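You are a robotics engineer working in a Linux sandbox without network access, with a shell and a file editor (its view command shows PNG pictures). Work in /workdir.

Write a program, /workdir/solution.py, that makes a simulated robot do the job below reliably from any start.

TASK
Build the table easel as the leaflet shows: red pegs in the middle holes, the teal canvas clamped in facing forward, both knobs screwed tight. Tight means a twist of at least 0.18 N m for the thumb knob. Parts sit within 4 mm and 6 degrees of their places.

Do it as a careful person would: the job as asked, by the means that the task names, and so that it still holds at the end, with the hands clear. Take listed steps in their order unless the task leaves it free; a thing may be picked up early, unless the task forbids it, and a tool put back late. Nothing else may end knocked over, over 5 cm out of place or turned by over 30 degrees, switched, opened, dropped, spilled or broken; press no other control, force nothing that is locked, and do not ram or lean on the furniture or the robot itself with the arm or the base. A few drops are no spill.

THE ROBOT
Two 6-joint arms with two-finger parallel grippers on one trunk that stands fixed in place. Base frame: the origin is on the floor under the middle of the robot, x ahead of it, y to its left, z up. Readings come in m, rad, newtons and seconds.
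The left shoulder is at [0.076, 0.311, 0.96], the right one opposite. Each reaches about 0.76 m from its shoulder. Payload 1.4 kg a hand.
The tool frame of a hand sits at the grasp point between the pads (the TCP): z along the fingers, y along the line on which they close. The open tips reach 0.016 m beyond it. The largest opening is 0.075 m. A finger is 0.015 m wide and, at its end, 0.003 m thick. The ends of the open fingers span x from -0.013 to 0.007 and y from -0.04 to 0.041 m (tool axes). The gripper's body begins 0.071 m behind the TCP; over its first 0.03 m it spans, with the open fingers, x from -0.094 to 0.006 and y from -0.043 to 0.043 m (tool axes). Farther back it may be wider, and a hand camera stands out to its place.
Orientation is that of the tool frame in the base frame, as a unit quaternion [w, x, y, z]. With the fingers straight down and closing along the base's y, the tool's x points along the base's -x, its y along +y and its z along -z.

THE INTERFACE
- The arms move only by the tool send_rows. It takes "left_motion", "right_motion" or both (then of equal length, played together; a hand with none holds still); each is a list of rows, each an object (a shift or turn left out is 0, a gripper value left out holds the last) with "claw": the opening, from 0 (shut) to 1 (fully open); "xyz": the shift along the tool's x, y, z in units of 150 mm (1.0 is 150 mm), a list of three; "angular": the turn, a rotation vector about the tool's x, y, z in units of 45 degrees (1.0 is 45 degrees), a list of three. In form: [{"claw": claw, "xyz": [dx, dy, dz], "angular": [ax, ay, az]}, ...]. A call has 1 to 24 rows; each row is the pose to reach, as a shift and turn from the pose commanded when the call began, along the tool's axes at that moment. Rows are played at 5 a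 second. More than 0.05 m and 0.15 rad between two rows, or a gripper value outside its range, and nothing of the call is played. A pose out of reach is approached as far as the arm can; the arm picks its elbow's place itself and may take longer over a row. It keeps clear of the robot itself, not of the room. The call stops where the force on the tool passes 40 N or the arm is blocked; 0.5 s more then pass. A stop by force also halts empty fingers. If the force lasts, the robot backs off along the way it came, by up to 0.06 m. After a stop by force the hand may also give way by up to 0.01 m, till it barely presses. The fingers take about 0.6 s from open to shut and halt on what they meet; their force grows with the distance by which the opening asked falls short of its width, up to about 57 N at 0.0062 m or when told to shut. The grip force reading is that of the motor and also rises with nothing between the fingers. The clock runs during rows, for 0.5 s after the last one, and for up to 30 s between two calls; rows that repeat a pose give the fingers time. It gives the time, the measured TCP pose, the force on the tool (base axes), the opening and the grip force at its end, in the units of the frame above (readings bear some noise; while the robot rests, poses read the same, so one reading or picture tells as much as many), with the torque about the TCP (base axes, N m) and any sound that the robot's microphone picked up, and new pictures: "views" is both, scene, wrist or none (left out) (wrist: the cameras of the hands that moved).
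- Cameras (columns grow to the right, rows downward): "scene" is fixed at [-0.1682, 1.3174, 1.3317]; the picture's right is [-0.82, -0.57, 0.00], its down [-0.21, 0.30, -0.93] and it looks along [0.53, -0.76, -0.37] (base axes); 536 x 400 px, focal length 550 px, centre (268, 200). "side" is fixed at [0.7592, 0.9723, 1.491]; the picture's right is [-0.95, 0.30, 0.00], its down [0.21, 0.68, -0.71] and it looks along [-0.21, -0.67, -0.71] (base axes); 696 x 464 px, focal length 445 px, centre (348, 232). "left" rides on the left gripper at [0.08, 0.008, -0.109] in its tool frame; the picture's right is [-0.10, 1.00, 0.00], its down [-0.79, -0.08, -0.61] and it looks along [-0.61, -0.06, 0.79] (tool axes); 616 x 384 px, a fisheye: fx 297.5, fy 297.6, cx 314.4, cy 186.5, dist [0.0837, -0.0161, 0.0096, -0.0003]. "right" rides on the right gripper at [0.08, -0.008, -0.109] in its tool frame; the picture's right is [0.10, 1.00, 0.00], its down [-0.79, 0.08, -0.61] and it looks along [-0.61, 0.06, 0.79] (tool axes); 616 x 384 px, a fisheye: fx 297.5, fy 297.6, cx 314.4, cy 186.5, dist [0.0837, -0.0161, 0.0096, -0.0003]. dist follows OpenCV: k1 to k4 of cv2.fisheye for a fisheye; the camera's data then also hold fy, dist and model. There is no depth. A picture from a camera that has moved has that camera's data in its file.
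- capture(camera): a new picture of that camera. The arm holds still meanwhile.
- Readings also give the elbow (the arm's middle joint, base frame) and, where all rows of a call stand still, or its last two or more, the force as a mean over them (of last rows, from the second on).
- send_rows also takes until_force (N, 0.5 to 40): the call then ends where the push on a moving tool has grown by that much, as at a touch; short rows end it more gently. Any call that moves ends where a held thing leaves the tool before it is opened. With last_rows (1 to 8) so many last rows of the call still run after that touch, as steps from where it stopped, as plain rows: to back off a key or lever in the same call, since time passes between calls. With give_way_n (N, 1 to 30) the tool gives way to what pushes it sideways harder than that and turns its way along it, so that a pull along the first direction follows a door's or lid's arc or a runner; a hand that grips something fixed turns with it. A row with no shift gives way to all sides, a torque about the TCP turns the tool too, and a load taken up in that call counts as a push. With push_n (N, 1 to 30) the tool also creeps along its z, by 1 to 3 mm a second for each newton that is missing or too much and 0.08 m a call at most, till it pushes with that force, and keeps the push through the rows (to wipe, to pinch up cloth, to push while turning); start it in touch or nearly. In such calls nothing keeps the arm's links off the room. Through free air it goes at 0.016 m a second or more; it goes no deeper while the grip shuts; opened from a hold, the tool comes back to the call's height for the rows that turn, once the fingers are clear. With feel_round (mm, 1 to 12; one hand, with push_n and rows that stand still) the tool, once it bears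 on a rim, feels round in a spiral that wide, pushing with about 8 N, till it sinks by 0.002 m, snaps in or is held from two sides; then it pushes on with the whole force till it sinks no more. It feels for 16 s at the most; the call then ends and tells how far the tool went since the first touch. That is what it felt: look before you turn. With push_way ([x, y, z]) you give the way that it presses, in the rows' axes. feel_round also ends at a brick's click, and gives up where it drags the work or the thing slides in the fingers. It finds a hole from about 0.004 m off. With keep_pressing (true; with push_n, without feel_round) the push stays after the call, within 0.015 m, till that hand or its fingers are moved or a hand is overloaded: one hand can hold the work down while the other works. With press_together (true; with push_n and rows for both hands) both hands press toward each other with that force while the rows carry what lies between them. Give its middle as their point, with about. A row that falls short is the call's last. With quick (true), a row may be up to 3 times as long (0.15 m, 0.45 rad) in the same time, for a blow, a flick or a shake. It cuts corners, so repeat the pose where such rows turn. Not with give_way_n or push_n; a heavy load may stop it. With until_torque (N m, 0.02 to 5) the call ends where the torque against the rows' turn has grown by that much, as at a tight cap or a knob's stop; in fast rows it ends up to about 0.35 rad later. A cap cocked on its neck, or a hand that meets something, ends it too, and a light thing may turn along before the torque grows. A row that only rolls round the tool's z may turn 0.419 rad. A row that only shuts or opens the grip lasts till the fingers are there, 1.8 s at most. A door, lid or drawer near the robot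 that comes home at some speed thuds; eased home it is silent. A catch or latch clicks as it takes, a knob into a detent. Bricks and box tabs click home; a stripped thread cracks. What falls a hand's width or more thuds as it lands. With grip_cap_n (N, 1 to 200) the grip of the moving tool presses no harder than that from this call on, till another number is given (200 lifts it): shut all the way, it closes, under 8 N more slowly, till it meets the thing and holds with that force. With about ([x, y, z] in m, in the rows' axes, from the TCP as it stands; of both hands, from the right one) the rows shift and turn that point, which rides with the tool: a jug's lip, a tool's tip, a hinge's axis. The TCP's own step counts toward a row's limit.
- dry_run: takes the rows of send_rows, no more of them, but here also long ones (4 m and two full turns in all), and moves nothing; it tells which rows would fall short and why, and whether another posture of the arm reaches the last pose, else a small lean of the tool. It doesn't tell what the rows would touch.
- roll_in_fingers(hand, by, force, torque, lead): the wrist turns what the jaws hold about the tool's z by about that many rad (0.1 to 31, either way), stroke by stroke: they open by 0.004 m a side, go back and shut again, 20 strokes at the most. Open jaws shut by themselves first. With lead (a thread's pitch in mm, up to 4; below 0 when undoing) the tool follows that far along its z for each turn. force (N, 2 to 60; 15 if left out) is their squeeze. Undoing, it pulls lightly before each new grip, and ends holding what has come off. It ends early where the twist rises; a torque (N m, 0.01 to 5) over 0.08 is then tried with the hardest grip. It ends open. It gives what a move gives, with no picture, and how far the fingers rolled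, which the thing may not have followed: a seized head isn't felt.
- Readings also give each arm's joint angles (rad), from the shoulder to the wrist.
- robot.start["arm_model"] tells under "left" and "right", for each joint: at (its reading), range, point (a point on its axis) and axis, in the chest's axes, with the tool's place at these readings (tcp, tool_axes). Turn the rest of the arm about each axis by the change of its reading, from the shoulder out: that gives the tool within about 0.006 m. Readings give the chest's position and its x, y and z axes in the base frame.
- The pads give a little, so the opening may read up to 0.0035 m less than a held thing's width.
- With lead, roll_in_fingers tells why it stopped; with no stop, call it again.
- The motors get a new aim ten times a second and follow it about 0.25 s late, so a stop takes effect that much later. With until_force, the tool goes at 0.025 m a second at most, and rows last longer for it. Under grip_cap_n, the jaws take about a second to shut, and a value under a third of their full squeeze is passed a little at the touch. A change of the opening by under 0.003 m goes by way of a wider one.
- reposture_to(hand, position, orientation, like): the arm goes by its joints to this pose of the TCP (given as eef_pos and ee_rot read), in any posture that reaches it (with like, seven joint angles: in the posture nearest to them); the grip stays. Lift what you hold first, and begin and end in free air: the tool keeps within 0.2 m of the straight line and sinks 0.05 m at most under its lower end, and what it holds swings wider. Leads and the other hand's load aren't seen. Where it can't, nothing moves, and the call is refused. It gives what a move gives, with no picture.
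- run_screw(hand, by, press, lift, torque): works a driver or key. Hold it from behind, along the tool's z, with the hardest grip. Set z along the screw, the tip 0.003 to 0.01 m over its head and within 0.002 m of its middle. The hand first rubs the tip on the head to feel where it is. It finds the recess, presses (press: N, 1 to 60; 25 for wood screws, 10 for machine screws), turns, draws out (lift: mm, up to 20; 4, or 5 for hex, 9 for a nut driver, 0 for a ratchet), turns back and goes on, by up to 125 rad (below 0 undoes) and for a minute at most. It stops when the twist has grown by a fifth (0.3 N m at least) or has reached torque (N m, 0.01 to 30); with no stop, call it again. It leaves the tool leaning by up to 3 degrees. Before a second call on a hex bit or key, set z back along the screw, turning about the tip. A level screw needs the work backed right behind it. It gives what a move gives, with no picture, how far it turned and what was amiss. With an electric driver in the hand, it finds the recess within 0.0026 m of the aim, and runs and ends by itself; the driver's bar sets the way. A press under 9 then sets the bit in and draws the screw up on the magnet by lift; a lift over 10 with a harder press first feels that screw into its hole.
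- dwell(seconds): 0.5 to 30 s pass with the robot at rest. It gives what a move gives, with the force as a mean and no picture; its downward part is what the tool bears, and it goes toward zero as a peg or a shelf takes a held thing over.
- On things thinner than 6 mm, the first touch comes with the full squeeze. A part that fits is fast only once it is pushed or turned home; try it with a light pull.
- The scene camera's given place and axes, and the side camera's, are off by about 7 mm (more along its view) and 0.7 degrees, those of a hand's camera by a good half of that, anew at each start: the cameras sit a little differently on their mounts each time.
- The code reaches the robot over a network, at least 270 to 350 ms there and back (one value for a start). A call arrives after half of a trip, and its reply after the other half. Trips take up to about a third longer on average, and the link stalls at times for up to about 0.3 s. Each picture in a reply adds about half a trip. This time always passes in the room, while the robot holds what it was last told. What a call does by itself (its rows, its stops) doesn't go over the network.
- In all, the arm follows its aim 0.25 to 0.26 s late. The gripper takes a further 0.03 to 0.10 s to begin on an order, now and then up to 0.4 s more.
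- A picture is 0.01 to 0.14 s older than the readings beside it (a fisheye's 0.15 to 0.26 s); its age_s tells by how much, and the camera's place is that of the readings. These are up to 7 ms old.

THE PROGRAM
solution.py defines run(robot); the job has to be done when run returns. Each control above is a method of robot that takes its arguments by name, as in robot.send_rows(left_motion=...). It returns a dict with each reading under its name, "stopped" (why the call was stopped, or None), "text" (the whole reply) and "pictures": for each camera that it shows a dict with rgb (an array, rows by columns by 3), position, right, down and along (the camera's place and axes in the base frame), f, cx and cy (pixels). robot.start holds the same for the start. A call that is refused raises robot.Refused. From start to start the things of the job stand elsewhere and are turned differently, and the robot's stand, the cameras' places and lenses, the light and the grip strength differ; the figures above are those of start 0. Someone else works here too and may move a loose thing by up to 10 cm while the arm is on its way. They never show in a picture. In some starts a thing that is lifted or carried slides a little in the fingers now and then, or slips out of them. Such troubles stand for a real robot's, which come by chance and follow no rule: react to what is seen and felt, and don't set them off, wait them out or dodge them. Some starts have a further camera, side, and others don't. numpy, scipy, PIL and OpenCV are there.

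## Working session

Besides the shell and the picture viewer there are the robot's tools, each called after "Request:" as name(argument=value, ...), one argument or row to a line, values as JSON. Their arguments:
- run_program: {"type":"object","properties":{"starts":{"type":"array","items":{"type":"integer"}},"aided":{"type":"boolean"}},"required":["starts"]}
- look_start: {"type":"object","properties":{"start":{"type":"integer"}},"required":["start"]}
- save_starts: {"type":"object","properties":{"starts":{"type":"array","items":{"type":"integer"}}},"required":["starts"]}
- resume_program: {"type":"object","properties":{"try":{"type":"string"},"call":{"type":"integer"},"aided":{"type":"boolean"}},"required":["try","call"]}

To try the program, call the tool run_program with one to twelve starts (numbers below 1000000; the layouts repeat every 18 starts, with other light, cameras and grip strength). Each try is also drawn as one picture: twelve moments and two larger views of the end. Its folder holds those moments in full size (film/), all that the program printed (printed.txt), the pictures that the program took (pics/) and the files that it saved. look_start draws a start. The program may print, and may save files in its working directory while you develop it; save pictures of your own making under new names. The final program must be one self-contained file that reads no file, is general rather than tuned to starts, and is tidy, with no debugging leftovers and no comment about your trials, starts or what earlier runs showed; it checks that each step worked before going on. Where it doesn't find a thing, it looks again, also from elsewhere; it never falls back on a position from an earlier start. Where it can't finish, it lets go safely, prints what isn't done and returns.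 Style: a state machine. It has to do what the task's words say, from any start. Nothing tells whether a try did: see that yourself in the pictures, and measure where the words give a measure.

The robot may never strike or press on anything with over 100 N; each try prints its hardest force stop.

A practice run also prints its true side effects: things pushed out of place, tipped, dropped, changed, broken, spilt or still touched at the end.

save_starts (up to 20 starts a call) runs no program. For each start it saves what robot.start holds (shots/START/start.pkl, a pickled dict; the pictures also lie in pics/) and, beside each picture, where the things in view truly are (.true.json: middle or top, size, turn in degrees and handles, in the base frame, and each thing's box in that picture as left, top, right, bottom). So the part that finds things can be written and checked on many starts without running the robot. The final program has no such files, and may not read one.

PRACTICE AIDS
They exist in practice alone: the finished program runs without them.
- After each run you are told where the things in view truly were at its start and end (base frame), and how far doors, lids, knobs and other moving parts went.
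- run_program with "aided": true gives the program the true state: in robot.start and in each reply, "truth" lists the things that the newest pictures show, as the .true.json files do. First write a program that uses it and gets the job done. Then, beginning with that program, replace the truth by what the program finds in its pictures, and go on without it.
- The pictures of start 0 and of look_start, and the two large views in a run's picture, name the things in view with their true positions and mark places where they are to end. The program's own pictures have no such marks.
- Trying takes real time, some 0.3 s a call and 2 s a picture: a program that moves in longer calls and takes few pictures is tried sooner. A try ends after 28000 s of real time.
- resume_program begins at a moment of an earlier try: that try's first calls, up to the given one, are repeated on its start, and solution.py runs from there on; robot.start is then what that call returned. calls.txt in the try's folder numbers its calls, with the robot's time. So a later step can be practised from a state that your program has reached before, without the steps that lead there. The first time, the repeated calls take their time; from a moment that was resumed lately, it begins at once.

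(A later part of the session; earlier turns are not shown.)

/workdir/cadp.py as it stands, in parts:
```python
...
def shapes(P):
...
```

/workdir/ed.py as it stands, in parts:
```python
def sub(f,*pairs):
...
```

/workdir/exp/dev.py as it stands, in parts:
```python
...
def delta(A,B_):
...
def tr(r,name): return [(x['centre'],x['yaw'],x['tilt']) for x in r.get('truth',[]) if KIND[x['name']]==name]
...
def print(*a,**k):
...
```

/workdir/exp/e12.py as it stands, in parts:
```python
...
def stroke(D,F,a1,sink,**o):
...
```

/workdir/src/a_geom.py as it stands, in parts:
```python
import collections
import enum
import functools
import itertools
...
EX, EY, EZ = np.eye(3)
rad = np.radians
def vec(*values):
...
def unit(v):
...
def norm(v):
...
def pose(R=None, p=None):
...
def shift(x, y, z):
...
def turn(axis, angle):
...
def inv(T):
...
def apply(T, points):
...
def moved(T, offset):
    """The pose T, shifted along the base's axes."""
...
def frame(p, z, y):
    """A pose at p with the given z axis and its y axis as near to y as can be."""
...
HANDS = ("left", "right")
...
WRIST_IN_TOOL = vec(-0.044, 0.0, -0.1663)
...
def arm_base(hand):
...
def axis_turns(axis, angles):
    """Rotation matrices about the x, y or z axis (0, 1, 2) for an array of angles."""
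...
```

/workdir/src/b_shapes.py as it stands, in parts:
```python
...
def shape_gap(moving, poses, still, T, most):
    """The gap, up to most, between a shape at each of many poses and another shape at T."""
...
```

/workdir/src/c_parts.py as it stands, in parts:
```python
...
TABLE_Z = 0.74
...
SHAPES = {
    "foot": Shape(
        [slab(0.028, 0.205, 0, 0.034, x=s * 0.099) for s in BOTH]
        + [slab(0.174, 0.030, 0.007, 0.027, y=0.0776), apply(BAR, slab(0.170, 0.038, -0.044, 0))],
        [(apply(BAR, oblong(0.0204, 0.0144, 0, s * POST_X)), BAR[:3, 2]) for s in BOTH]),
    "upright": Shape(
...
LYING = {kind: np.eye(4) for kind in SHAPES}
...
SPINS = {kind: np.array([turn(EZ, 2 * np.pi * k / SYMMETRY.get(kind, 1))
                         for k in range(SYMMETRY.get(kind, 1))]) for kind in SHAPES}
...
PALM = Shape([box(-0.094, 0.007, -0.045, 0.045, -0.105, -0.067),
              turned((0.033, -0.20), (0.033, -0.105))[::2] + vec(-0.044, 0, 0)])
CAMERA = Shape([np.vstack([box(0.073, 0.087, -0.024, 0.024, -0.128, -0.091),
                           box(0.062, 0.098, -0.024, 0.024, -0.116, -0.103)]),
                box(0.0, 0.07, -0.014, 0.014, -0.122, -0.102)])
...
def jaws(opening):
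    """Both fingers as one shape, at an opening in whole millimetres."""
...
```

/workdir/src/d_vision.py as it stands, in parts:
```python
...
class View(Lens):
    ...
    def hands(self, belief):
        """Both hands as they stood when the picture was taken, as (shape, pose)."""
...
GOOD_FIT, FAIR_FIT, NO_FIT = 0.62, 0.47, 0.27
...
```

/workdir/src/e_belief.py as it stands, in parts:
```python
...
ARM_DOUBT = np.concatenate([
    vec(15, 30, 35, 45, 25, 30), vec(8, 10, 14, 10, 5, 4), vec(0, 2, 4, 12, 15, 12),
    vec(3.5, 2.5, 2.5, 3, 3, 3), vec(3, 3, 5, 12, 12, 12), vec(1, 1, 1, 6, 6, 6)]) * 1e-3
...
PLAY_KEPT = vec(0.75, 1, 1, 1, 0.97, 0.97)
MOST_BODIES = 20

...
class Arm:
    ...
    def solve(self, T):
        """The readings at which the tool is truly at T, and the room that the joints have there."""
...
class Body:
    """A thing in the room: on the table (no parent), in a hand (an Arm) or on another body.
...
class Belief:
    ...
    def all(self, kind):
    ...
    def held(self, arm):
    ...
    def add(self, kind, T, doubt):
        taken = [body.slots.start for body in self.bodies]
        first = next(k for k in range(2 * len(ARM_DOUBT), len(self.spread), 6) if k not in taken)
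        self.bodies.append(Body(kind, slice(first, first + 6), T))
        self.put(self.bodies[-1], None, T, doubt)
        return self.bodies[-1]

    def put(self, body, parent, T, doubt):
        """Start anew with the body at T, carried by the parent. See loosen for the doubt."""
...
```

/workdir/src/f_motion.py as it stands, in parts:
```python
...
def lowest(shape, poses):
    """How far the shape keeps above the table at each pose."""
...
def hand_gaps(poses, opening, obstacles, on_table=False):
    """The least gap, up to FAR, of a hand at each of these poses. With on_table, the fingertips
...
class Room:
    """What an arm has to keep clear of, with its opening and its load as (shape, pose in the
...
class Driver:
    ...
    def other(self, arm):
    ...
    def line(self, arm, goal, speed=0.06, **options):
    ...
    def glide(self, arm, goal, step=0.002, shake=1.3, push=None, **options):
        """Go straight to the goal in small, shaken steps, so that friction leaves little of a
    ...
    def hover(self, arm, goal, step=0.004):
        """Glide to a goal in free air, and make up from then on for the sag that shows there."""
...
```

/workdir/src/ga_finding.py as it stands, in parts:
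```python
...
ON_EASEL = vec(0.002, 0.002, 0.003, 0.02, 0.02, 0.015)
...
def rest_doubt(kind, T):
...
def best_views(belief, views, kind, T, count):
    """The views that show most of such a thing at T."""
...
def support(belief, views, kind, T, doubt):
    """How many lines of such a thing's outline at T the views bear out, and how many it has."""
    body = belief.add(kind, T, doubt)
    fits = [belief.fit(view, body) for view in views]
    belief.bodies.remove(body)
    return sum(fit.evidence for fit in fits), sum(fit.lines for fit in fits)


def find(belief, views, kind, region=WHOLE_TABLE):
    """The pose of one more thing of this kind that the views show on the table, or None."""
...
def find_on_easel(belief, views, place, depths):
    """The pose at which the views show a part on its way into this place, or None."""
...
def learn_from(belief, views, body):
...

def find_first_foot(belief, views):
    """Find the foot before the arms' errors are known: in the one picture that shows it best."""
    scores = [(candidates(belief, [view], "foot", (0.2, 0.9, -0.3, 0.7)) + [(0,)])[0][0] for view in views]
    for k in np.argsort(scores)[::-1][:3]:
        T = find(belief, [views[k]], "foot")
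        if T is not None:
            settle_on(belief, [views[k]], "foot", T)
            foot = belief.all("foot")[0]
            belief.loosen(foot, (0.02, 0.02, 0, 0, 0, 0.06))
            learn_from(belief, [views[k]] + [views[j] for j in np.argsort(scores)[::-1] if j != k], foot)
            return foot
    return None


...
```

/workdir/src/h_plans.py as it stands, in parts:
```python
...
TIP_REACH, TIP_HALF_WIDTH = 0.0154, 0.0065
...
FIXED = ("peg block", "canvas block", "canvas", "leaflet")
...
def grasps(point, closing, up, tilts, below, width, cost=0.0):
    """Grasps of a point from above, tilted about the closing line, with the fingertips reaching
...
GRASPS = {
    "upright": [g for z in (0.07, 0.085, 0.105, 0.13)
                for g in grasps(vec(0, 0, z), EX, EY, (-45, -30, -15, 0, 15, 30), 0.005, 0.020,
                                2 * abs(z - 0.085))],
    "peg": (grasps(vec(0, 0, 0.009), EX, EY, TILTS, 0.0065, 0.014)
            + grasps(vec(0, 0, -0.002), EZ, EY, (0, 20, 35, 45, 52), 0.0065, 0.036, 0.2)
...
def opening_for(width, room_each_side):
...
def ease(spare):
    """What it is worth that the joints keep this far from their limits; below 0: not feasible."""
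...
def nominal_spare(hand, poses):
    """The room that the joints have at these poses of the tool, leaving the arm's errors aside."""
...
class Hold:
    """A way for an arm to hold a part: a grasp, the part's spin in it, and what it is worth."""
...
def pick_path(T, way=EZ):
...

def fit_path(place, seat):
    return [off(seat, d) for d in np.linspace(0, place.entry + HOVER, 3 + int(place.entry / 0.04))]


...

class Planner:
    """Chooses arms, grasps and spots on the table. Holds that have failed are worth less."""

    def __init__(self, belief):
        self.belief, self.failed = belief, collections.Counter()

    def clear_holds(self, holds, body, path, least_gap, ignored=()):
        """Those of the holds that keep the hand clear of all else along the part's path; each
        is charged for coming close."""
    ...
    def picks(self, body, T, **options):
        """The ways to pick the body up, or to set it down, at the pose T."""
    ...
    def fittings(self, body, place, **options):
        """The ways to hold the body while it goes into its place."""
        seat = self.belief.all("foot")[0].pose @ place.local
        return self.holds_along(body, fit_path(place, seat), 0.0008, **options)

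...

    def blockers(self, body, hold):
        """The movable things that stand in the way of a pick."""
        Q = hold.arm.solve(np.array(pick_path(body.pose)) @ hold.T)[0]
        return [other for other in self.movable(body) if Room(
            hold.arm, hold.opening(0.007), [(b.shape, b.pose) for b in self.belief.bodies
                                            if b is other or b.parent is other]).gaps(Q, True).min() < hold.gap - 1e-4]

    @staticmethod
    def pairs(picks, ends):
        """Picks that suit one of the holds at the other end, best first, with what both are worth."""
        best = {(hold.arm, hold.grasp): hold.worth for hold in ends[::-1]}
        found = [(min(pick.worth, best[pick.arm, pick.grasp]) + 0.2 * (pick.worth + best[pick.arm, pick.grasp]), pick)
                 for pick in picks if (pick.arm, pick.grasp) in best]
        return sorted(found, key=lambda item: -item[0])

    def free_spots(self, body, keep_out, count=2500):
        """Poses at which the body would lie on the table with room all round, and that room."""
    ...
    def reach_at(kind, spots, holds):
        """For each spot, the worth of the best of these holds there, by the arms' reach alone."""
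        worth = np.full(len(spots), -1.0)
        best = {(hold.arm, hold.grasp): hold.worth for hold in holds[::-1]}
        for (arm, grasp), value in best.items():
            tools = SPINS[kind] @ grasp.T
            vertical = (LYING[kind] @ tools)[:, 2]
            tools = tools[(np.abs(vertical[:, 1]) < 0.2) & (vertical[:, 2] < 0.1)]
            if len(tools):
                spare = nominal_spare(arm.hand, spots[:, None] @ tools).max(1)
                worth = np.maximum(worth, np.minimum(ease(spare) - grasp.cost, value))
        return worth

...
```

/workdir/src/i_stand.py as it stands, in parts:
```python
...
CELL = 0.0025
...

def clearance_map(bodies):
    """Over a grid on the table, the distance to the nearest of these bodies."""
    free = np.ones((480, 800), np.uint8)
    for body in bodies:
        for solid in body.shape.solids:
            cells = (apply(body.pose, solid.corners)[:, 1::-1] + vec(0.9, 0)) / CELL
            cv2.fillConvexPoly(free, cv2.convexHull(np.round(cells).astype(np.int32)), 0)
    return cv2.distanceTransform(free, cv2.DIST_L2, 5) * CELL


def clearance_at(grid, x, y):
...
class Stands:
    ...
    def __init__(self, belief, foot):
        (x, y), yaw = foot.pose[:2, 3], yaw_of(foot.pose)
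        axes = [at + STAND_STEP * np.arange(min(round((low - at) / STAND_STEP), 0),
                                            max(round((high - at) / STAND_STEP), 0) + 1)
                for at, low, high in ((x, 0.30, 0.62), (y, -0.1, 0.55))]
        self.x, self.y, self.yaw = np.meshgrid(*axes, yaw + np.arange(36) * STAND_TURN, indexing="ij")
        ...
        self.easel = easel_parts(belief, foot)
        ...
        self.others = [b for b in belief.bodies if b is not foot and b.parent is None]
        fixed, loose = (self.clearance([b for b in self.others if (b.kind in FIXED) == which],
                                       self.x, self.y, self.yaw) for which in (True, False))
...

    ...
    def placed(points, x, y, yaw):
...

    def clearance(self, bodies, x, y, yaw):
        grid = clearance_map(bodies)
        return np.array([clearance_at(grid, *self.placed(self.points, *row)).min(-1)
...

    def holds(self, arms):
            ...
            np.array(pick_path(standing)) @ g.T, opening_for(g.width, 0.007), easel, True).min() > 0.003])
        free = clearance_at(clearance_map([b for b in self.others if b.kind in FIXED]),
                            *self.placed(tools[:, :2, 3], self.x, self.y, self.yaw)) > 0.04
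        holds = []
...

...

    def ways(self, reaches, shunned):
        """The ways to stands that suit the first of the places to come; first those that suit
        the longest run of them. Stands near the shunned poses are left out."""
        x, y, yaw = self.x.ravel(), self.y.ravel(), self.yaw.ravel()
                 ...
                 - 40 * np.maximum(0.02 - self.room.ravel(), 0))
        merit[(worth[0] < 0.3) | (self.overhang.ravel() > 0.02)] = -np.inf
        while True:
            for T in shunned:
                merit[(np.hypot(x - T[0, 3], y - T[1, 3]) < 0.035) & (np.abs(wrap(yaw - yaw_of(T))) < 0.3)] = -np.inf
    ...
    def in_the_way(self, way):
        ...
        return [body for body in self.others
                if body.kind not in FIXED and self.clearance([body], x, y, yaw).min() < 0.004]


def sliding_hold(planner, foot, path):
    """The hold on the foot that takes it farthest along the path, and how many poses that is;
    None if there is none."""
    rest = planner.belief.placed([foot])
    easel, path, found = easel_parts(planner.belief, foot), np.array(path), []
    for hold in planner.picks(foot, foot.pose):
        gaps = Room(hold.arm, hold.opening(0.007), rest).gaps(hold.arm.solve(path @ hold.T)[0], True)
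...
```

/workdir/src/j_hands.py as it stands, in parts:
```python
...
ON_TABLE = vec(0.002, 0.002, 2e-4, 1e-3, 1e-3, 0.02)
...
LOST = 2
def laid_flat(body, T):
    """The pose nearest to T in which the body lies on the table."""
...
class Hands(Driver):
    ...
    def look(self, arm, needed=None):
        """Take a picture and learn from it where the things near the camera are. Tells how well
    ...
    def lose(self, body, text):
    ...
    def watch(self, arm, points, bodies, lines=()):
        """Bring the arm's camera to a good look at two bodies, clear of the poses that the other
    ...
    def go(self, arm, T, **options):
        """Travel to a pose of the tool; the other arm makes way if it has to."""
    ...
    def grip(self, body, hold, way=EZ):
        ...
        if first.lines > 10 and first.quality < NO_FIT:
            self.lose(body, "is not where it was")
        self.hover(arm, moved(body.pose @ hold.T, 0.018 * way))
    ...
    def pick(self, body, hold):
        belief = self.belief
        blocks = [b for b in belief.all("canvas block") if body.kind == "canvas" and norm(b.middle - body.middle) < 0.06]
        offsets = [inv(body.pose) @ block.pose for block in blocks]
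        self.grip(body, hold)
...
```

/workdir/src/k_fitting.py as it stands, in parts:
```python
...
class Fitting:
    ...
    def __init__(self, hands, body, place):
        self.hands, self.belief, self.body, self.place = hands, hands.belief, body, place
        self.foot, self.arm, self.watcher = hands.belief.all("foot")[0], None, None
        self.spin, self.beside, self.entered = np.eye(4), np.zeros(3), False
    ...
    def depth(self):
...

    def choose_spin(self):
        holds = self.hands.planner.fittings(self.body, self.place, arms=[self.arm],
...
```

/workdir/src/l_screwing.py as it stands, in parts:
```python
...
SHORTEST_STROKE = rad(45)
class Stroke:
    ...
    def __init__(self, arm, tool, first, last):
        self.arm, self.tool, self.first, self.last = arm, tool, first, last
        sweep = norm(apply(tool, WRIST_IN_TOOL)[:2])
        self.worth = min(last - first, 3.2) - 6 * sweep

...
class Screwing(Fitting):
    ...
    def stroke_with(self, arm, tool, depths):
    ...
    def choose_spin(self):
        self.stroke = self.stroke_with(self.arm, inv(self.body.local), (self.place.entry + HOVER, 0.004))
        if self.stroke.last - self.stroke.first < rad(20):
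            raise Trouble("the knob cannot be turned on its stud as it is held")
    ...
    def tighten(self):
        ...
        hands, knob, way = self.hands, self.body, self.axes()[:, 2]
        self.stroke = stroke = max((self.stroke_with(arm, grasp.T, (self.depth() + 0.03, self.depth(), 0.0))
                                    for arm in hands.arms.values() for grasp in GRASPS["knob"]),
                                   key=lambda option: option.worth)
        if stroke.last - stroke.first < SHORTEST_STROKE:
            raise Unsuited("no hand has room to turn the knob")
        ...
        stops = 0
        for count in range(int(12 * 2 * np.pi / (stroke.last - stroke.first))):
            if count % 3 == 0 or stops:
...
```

View /workdir/tmp/a.png

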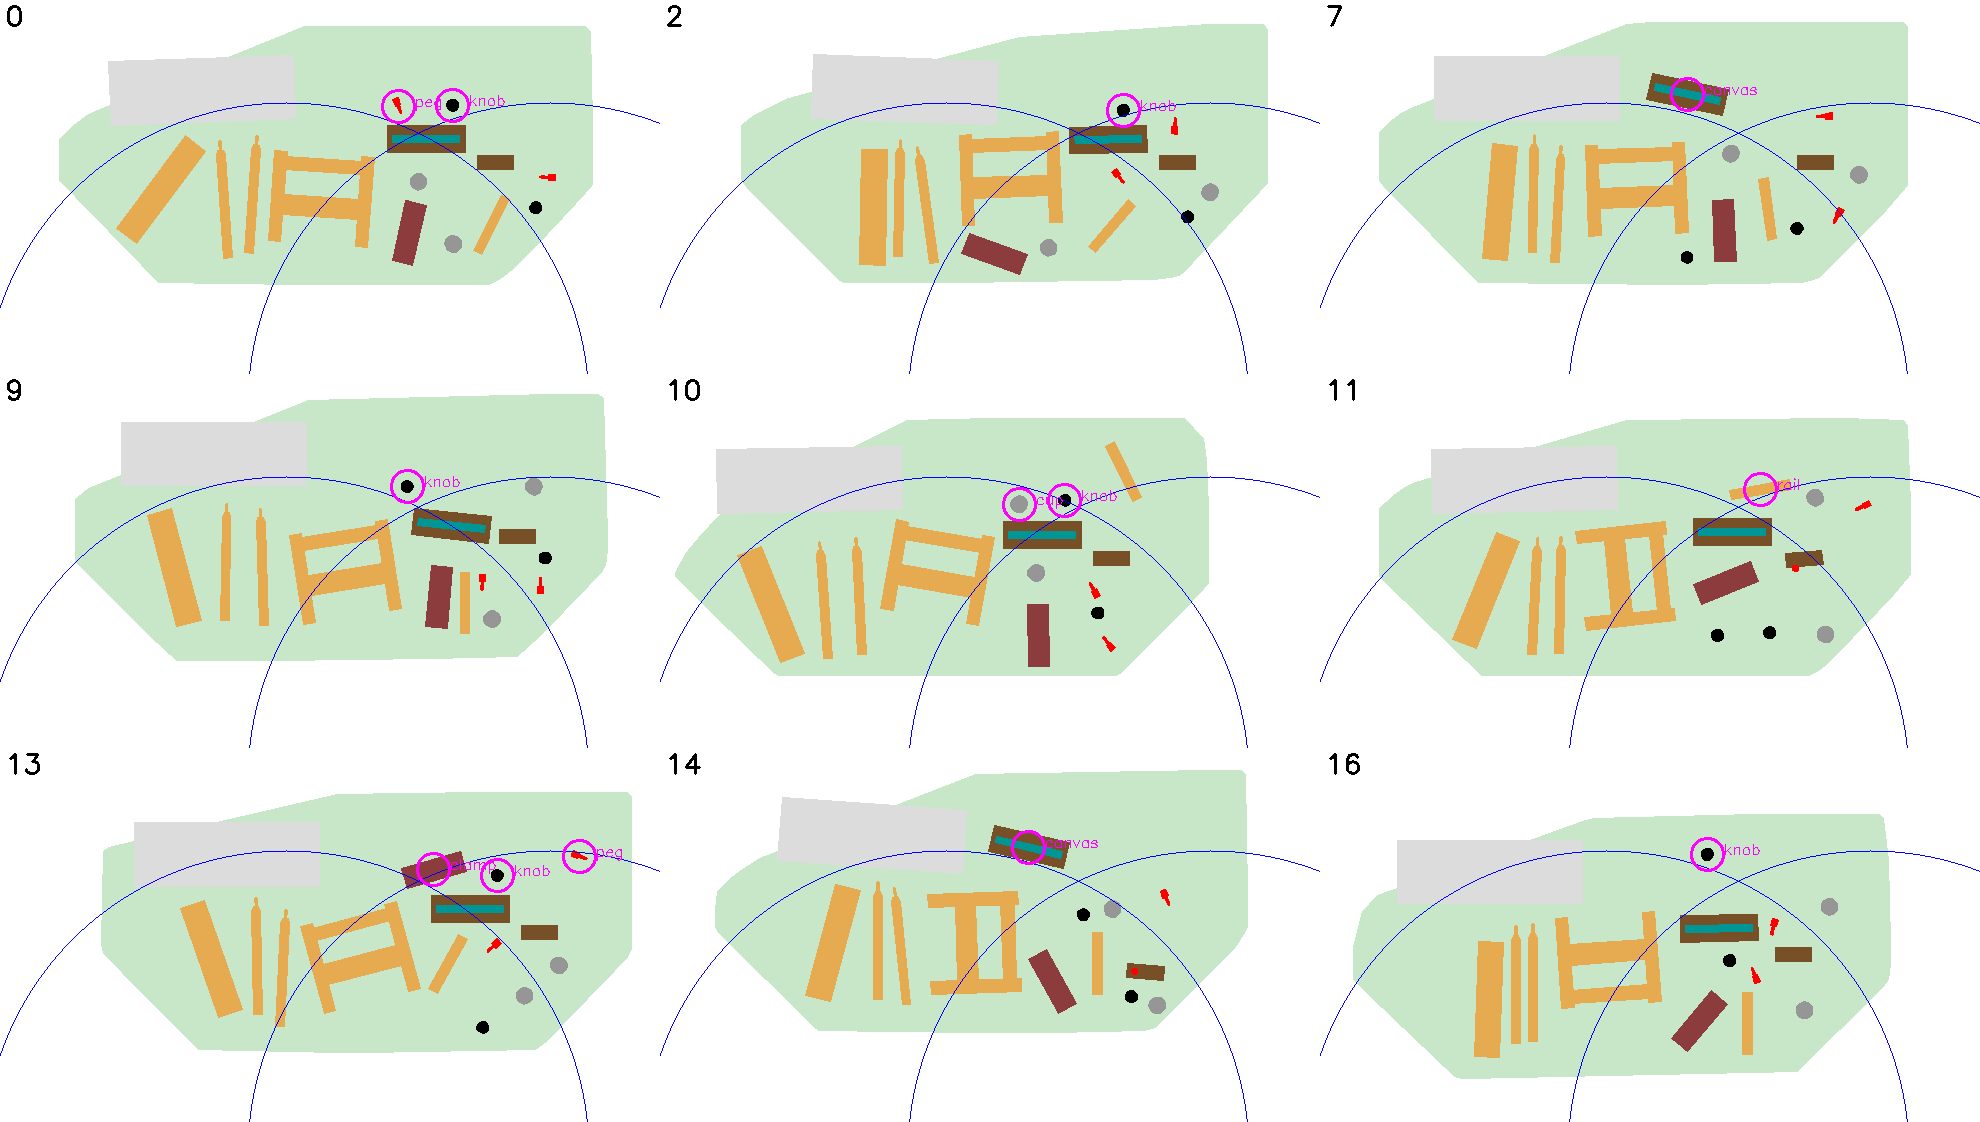

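```bash
cd /workdir; cp -r src old/src7; cat > tmp/ed1.py <<'E'
from ed import sub
sub('src/e_belief.py','MOST_BODIES = 20','MOST_BODIES = 17',
'''        taken = [body.slots.start for body in self.bodies]
        first = next(k for k in range(2 * len(ARM_DOUBT), len(self.spread), 6) if k not in taken)
        self.bodies.append(Body(kind, slice(first, first + 6), T))
        self.put(self.bodies[-1], None, T, doubt)
        return self.bodies[-1]
''','''        self.bodies.append(self.suppose(kind, T, doubt, len(self.bodies)))
        return self.bodies[-1]

    def suppose(self, kind, T, doubt, number=MOST_BODIES - 1):
        """A body at T that is not counted among the known ones."""
        first = 2 * len(ARM_DOUBT) + 6 * number
        body = Body(kind, slice(first, first + 6), T)
        self.put(body, None, T, doubt)
        return body

    @contextlib.contextmanager
    def lacking(self, bodies):
        """For a while, leave these bodies and what they carry out of the known ones."""
        known = self.bodies
        self.bodies = [b for b in known if b not in bodies and b.parent not in bodies]
        try:
            yield
        finally:
            self.bodies = known

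    @property
    def foot(self):
        return self.all("foot")[0]

    def riders(self, body):
        """What stands in this block."""
        return [b for b in self.bodies if b.parent is None and body.kind == b.kind + " block"
                and b.pose[2, 2] > 0.9 and body.shape.depth(apply(inv(body.pose), b.pose[:3, 3])) < 0.004]
''')
sub('src/a_geom.py','import collections\n','import collections\nimport contextlib\n')
sub('src/ga_finding.py','''    body = belief.add(kind, T, doubt)
    fits = [belief.fit(view, body) for view in views]
    belief.bodies.remove(body)
''','''    body = belief.suppose(kind, T, doubt)
    fits = [belief.fit(view, body) for view in views]
''','belief.all("foot")[0].pose','belief.foot.pose','''            foot = belief.all("foot")[0]
''','''            foot = belief.foot
''',
'''def find_first_foot(''','''def find_again(belief, views, body, region, place=None):
    """Put a lost body where the views show it: at this place of the easel, if one is given, or
    on the table. Tells whether they do."""
    with belief.lacking([body] + belief.riders(body)):
        depths = np.linspace(0, place.entry, 2 + int(place.entry / 0.006)) if place else []
        on_easel = place and find_on_easel(belief, views, place, depths)
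        T = find(belief, views, body.kind, region) if on_easel is None else on_easel
    if T is None:
        return False
    if on_easel is None:
        belief.put(body, None, T, rest_doubt(body.kind, T))
    else:
        belief.put(body, belief.foot, T, ON_EASEL)
    learn_from(belief, best_views(belief, views, body.kind, T, len(views)), body)
    return True


def find_first_foot(''')
sub('src/h_plans.py','self.belief.all("foot")[0].pose','self.belief.foot.pose',
'''    def blockers(self, body, hold):
        """The movable things that stand in the way of a pick."""
        Q = hold.arm.solve(np.array(pick_path(body.pose)) @ hold.T)[0]
''','''    def blockers(self, body, hold, path):
        """The movable things that stand in the way of a hold along the body's path."""
        Q = hold.arm.solve(np.array(path) @ hold.T)[0]
''',
'''    @staticmethod
    def pairs(''','''    def any_hold(self, kind):
        return [Hold(arm, grasp, np.eye(4), 1.0) for arm in self.belief.arms.values() for grasp in GRASPS[kind]]

    @staticmethod
    def pairs(''',
'''            tools = SPINS[kind] @ grasp.T
            vertical = (LYING[kind] @ tools)[:, 2]
            tools = tools[(np.abs(vertical[:, 1]) < 0.2) & (vertical[:, 2] < 0.1)]
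''','''            tools = level_tools(kind, grasp)
''',
'''def fit_path(place''','''def level_tools(kind, grasp):
    """The tool's poses for this grasp that come from above, with level jaws, as the part lies."""
    tools = SPINS[kind] @ grasp.T
    vertical = (LYING[kind] @ tools)[:, 2]
    return tools[(np.abs(vertical[:, 1]) < 0.2) & (vertical[:, 2] < 0.1)]


def fit_path(place''',
'''class Planner:''','''def swept_by(hold, path):
    """The room that the hand takes along a part's path, as (shape, pose)."""
    return [(shape, T @ hold.T) for T in path for shape in (jaws(50), PALM, CAMERA)]


class Planner:''')
sub('src/i_stand.py','''def clearance_map(bodies):
    """Over a grid on the table, the distance to the nearest of these bodies."""
    free = np.ones((480, 800), np.uint8)
    for body in bodies:
        for solid in body.shape.solids:
            cells = (apply(body.pose, solid.corners)[:, 1::-1] + vec(0.9, 0)) / CELL
''','''def placed_as(bodies):
    return [(body.shape, body.pose) for body in bodies]


def clearance_map(placed):
    """Over a grid on the table, the distance to the nearest of these placed shapes."""
    free = np.ones((480, 800), np.uint8)
    for shape, T in placed:
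        for solid in shape.solids:
            cells = (apply(T, solid.corners)[:, 1::-1] + vec(0.9, 0)) / CELL
''',
'''self.clearance([b for b in self.others if (b.kind in FIXED) == which],''','''self.clearance(placed_as(b for b in self.others if (b.kind in FIXED) == which),''',
'''    def clearance(self, bodies, x, y, yaw):
        grid = clearance_map(bodies)''','''    def clearance(self, placed, x, y, yaw):
        grid = clearance_map(placed)''',
'clearance_map([b for b in self.others if b.kind in FIXED])','clearance_map(placed_as(b for b in self.others if b.kind in FIXED))',
'self.clearance([body], x, y, yaw)','self.clearance(placed_as([body]), x, y, yaw)',
'''    def ways(self, reaches, shunned):''','''    def ways(self, reaches, shunned, keep_out):''',
'''the longest run of them. Stands near the shunned poses are left out."""''','''the longest run of them. Stands near the shunned poses or the placed shapes are left out."""''',
'''        merit[(worth[0] < 0.3) | (self.overhang.ravel() > 0.02)] = -np.inf
''','''        merit[(worth[0] < 0.3) | (self.overhang.ravel() > 0.02)] = -np.inf
        merit[self.clearance(keep_out, self.x, self.y, self.yaw).ravel() < 0.015] = -np.inf
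''',
'''def sliding_hold(planner, foot, path):''','''def sliding_hold(planner, foot, path, ignored=()):''',
'rest = planner.belief.placed([foot])','rest = planner.belief.placed([foot, *ignored])',
'planner.picks(foot, foot.pose):','planner.picks(foot, foot.pose, ignored=ignored):')
sub('src/k_fitting.py','hands.belief.all("foot")[0]','hands.belief.foot')
sub('src/j_hands.py','''        blocks = [b for b in belief.all("canvas block") if body.kind == "canvas" and norm(b.middle - body.middle) < 0.06]
''','''        blocks = [block for block in belief.all("canvas block") if body in belief.riders(block)]
''')
sub('src/l_screwing.py','''        self.stroke = stroke = max((self.stroke_with(arm, grasp.T, (self.depth() + 0.03, self.depth(), 0.0))
                                    for arm in hands.arms.values() for grasp in GRASPS["knob"]),
                                   key=lambda option: option.worth)
        if stroke.last - stroke.first < SHORTEST_STROKE:''','''        self.stroke = stroke = self.best_stroke()
        if stroke.length < SHORTEST_STROKE:''',
'''    def choose_spin(self):''','''    def best_stroke(self):
        return max((self.stroke_with(arm, grasp.T, (0.036, 0.006, 0.0))
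                    for arm in self.hands.arms.values() for grasp in GRASPS["knob"]),
                   key=lambda stroke: stroke.worth)

    def choose_spin(self):''',
'self.stroke.last - self.stroke.first < rad(20)','self.stroke.length < rad(20)',
'(stroke.last - stroke.first))','stroke.length)',
'''        sweep = norm(apply(tool, WRIST_IN_TOOL)[:2])
        self.worth = min(last - first, 3.2) - 6 * sweep''','''        self.length = last - first
        self.worth = min(self.length, 3.2) * (1 - 2.5 * norm(apply(tool, WRIST_IN_TOOL)[:2]))''')
E
PYTHONPATH=. python3 tmp/ed1.py
cat > src/m_pushing.py <<'E'
from l_screwing import *

# ---------------------------------------------------------------- pushing things along the table

STRIDE, STRIDES = 0.01, 10
STAND_OFF = 0.007
STICK_GRASPS = [g for z in (0.22, 0.19, 0.16)
                for g in grasps(vec(0, 0, z), EX, EY, (15, 0, -15, -30), 0.005, 0.020)
                if g.T[2, 0] < 0]


def planar(points):
    """Points on the table as complex numbers."""
    return points[..., 0] + 1j * points[..., 1]


def spatial(z, height=0.0):
    return np.stack([np.real(z), np.imag(z), np.full(np.shape(z), height)], -1)


def ground_poses(z, u):
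    """Poses on the table from places and headings."""
    poses = np.tile(np.eye(4), np.shape(z) + (1, 1))
    poses[..., :3, :3], poses[..., :3, 3] = axis_turns(2, np.angle(u)), spatial(z, TABLE_Z)
    return poses


def ground_of(body):
    T = laid_flat(body, body.pose) @ inv(LYING[body.kind])
    return planar(T[:3, 3]), planar(T[:3, 0])


class Pushes:
    """The pushes that a lying thing can be given, and the places and headings that they take it
    to, stride by stride, all in its own frame. A push off its middle turns it."""

    def __init__(self, kind):
        shape = SHAPES[kind]
        points = planar(apply(LYING[kind], shape.probes))
        centre = planar(apply(LYING[kind], vec(0, 0, 0.008) if kind == "peg" else shape.middle))
        self.outline = points[np.unique(np.round(points / 0.012), return_index=True)[1]]
        count, rows = 24 if kind in ("knob", "cup") else 4, []
        for way in np.exp(2j * np.pi * np.arange(count) / count):
            extent = (points - centre) / way
            for share in (-0.8, -0.4, 0, 0.4, 0.8) if extent.imag.max() > 0.05 else (0,):
                rows.append((way * (extent.real.min() + 1j * share * extent.imag.max()), way))
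        contact, self.ways = np.array(rows).T
        self.contacts, z, u, track = centre + contact, centre, 1, []
        for _ in range(STRIDES):
            arm = u * contact
            spin = STRIDE * (arm.conj() * self.ways).imag / (np.abs(arm) ** 2 + 0.8 * shape.radius ** 2)
            z, u = z + STRIDE * self.ways - 1j * spin * arm, u * np.exp(1j * spin)
            track.append((z - u * centre, u))
        self.places, self.headings = np.transpose(track, (1, 2, 0))
        self.tips = self.contacts[:, None] + self.ways[:, None] * (STRIDE * np.arange(STRIDES + 1) - 0.016)
        self.allowed = np.abs(np.angle(self.headings)) < rad(32)

    def first_of(self, belief, body, worth_at, arm, reach):
        """The first of a few pushes that take the body to where it is worth something, as its
        number and its strides; None if there are no such pushes."""
        grid = clearance_map(belief.placed([body, *belief.riders(body), *belief.arms.values()]))

        def room(z):
            return clearance_at(grid, z.real, z.imag)

        z, u = (np.array([value]) for value in ground_of(body))
        needed = min(0.008, room(z + u * self.outline).min() - 0.002)
        cost, first, seen = np.zeros(1), None, []
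        for _ in range(6):
            z, u = z[:, None, None], u[:, None, None]
            Z, U, tips = z + u * self.places, u * self.headings, z + u * self.tips
            gaps = room(Z[..., None] + U[..., None] * self.outline).min(-1)
            free = (room(tips) > 0.017) & (np.abs(tips - planar(arm_base(arm.hand))) < reach)
            free = free[..., :1] & free[..., 1:] & (gaps > needed) & (belief.table.depth(spatial(Z, TABLE_Z)) < -0.06)
            n, m, k = np.nonzero(np.cumprod(free & (self.allowed | (first is not None) & self.sticking), -1))
            tolls = np.cumsum(STRIDE * (1 + 3 * np.clip(1 - gaps / 0.02, 0, 1)), -1)
            cost, first = cost[n] + 0.1 + tolls[n, m, k], np.c_[m, k] if first is None else first[n]
            z, u = Z[n, m, k], U[n, m, k]
            keys = np.round(z / 0.012) + 1000 * np.round(np.angle(u) / 0.2)
            order = np.argsort(cost)
            keep = order[np.unique(keys[order], return_index=True)[1]]
            keep = belief.random.permutation(keep[~np.isin(keys[keep], seen)])[:1200]
            z, u, cost, first, seen = z[keep], u[keep], cost[keep], first[keep], np.r_[seen, keys[keep]]
            if not len(z):
                return None
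            worth = worth_at(ground_poses(z, u) @ LYING[body.kind])
            if worth.max() > 0:
                best = np.argmax(np.where(worth > 0, worth - 2 * cost, -np.inf))
                print("   plan", body.kind, _ + 1, first[best], "to %.0f %.0f %.0f" % (z[best].real * 1e3, z[best].imag * 1e3, np.degrees(np.angle(u[best]))), "worth %.2f" % worth[best])  #D
                return first[best]
        return None


def pick_worth(kind, poses, obstacles):
    """For each pose of a lying part, by how much a hand is at ease picking it up there."""
    opening = opening_for(GRASPS[kind][0].width, 0.01)
    tools, costs = map(np.array, zip(*[(tool, grasp.cost) for grasp in GRASPS[kind]
                                       for tool in level_tools(kind, grasp)]))
    usable = hand_gaps(poses[0] @ tools, opening, [], True) > 0.004
    tools, costs = poses[:, None] @ tools[usable], costs[usable]
    worth = ease(np.maximum(*(nominal_spare(hand, tools) for hand in HANDS))) - costs
    result = np.full(len(poses), -1.0)
    for best in np.argsort(-worth, axis=1).T[:12:2]:
        k = np.flatnonzero((worth[np.arange(len(poses)), best] > 0.6) & (result <= 0))
        gaps = np.min([shape_gap(shape, tools[k, best[k]], still, T, 0.02) for still, T in obstacles
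                       for shape in (jaws(round(opening * 1000)), PALM, CAMERA)], axis=0)
        result[k] = np.where(gaps > 0.01, worth[k, best[k]] - 0.6 + 15 * (gaps - 0.01), -1)
    return result


class Pusher:
    """What an arm pushes with: an upright in this grasp, or else its shut fingers."""

    def __init__(self, arm, grasp=None):
        self.arm, self.grasp = arm, grasp
        self.shape, self.local = (SHAPES["upright"], inv(grasp.T)) if grasp else (jaws(0), np.eye(4))
        self.reach = 0.82 if grasp else 0.69

    def stances(self, point, way):
        """Poses of the tool that have the tip at this point of the table, each with its cost."""
        out, found = unit((point - arm_base(self.arm.hand)) * vec(1, 1, 0)), []
        if self.grasp:
            for lean, quarter in itertools.product(rad((0, 10, 20, 30)), range(4)):
                up = EZ * np.cos(lean) - out * np.sin(lean)
                T = frame(point, up, np.cross(np.cross(EZ, way), up)) @ turn(EZ, quarter * np.pi / 2)
                found.append((T @ shift(0, 0, -0.005), 0.8 * abs(up @ way) + 0.3 * lean + 0.1 * (quarter % 2)))
        else:
            for tilt, roll in itertools.product(rad((15, 30, 42, 52)), rad((-45, 0, 45))):
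                T = frame(point, out * np.sin(tilt) - EZ * np.cos(tilt), np.cross(EZ, out)) @ turn(EZ, roll)
                found.append((T @ shift(0, 0, 0.003 - TIP_REACH), 0.1 * abs(roll)))
        poses, costs = map(np.array, zip(*found))
        poses[:, 2, 3] += (0.0025 if self.grasp else 0.009) - lowest(self.shape, poses)
        return poses @ inv(self.local), costs


class Push:
    """One push of a body. tool is the pose in which the pusher first touches it, and worth is
    below 0 if the arm cannot make the push."""

    def __init__(self, belief, body, pushes, number, stride, pusher):
        self.belief, self.body, self.pusher, self.arm = belief, body, pusher, pusher.arm
        z, u = ground_of(body)
        self.start, self.way = body.middle, spatial(u * pushes.ways[number])
        self.length, self.worth, self.tool = STRIDE * (stride + 1), -1.0, None
        self.motion = (ground_poses(z + u * pushes.places[number, stride], u * pushes.headings[number, stride])
                       @ inv(ground_poses(z, u)))
        self.moving = [body] + belief.riders(body)
        tools, costs = pusher.stances(spatial(z + u * pushes.contacts[number], TABLE_Z), self.way)
        reachable = self.arm.solve(tools)[1] > 0
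        for tool, cost in zip(tools[reachable], costs[reachable]):
            worth, tool = self.judge(tool)
            if worth > 0 and worth - cost > self.worth:
                self.worth, self.tool = worth - cost, tool

    def path(self, tool):
        """The tool's poses: over the start, at the start, at the end and over the end."""
        before, rise = -STAND_OFF * self.way, 0.035 * EZ
        return np.array([moved(tool, step) for step in (
            before + rise, before, self.length * self.way, self.length * self.way + before + rise)])

    def judge(self, tool):
        pusher, body = self.pusher, self.body
        tools = np.array([moved(tool, -back * self.way) for back in np.arange(0, 0.04, 0.001)])
        tool = tools[np.argmax(shape_gap(pusher.shape, tools @ pusher.local, body.shape, body.pose, 0.01) > 0)]
        Q, spare = self.arm.solve(self.path(tool))
        if spare.min() < 0.08:
            return -1.0, tool
        load = pusher.grasp and (pusher.shape, pusher.local)
        opening = pusher.grasp.width if pusher.grasp else 0.0
        rest = self.belief.placed(self.moving + list(self.belief.arms.values()))
        gap = min(Room(self.arm, opening, rest, load).gaps(np.vstack([Q, (Q[1] + Q[2]) / 2]), True).min(),
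                  Room(self.arm, opening, placed_as(self.moving), load).gaps(Q[:2], True).min() + 0.002)
        return (float(ease(spare.min())) if gap > 0.005 else -1.0), tool

    def make(self, hands):
        """Come down behind the body, push it while the other hand watches, and see where it is."""
        arm, body, belief = self.arm, self.body, self.belief
        stick, watcher = belief.held(arm), hands.other(arm)
        hands.go(arm, self.path(self.tool)[0], speed=0.12, opening=None if stick else 0.0)
        if stick:
            hands.look(arm, stick)
        ends = [self.start, apply(self.motion, self.start)]
        watched = hands.watch(watcher, ends, [body, stick or arm], self.path(self.tool))
        for k in (0, 1, 1):
            fit = hands.look(watcher if watched else arm, body)
            if fit.lines > 10 and fit.quality < NO_FIT or norm(body.middle - self.start) > 0.015:
                hands.lose(body, "is not where it was")
            hands.hover(arm, self.path(self.corrected())[k])
        print("  push", body.kind, arm.hand, self.way * 10, "%.0f" % (self.length * 1e3), body.middle * 1e3, tr(hands.robot.last, body.kind))  #D
        path = self.path(self.corrected())
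        poses = [self.motion @ b.pose for b in self.moving]
        try:
            hands.glide(arm, path[2], 0.003)
        finally:
            for b, T in zip(self.moving, poses):
                belief.put(b, None, T, ON_TABLE + self.length * vec(0.1, 0.1, 0, 0, 0, 2))
        hands.glide(arm, moved(path[2], -STAND_OFF * self.way), 0.003)
        hands.line(arm, path[3])
        if hands.look(watcher if watched else arm, body).quality < FAIR_FIT:
            body.missed = LOST
        print("  pushed", body.middle * 1e3, "off", delta(poses[0], body.pose), tr(hands.robot.last, body.kind), stick and delta(self.pusher.local, stick.local))  #D

    def corrected(self):
        """The tool's first touch, with the body and the stick as they have now been seen."""
        stick, tool = self.belief.held(self.arm), moved(self.tool, self.body.middle - self.start)
        if stick:
            return moved(tool, (tool @ self.pusher.local)[:3, 3] - (tool @ stick.local)[:3, 3])
        return tool


def next_push(belief, body, pushers, worth_at):
    """The next push that helps to bring the body to where it is worth something, with the best
    of these pushers of one arm; None if there is none."""
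    pushes = Pushes(body.kind)
    for _ in range(8):
        first = pushes.first_of(belief, body, worth_at, pushers[0].arm, pushers[0].reach)
        if first is None:
            return None
        push = max((Push(belief, body, pushes, *first, pusher) for pusher in pushers), key=lambda p: p.worth)
        if push.tool is not None:
            return push
        pushes.allowed[first[0], first[1] // 2:] = False
    return None
E
python3 - <<'E'
from ed import sub
sub('src/m_pushing.py','''        self.allowed = np.abs(np.angle(self.headings)) < rad(32)
''','''        self.sticking = np.abs(np.angle(self.headings)) < rad(32)
        self.openers = self.sticking.copy()
''','free & (self.allowed | (first is not None) & self.sticking)','free & (self.openers if first is None else self.sticking)','pushes.allowed[','pushes.openers[')
E
grep -n "def best_vantages" -A 28 src/g_survey.py | head -5
```

```text
64:def best_vantages(belief, arm, other, points, bodies, room):
65-    """Postures for a look, first those whose picture would tell most about how the two bodies
66-    stand to each other at these points."""
67-    pivot = np.mean(points, axis=0)
68-    J = np.vstack([belief.jacobian(body, pivot) for body in bodies])
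```

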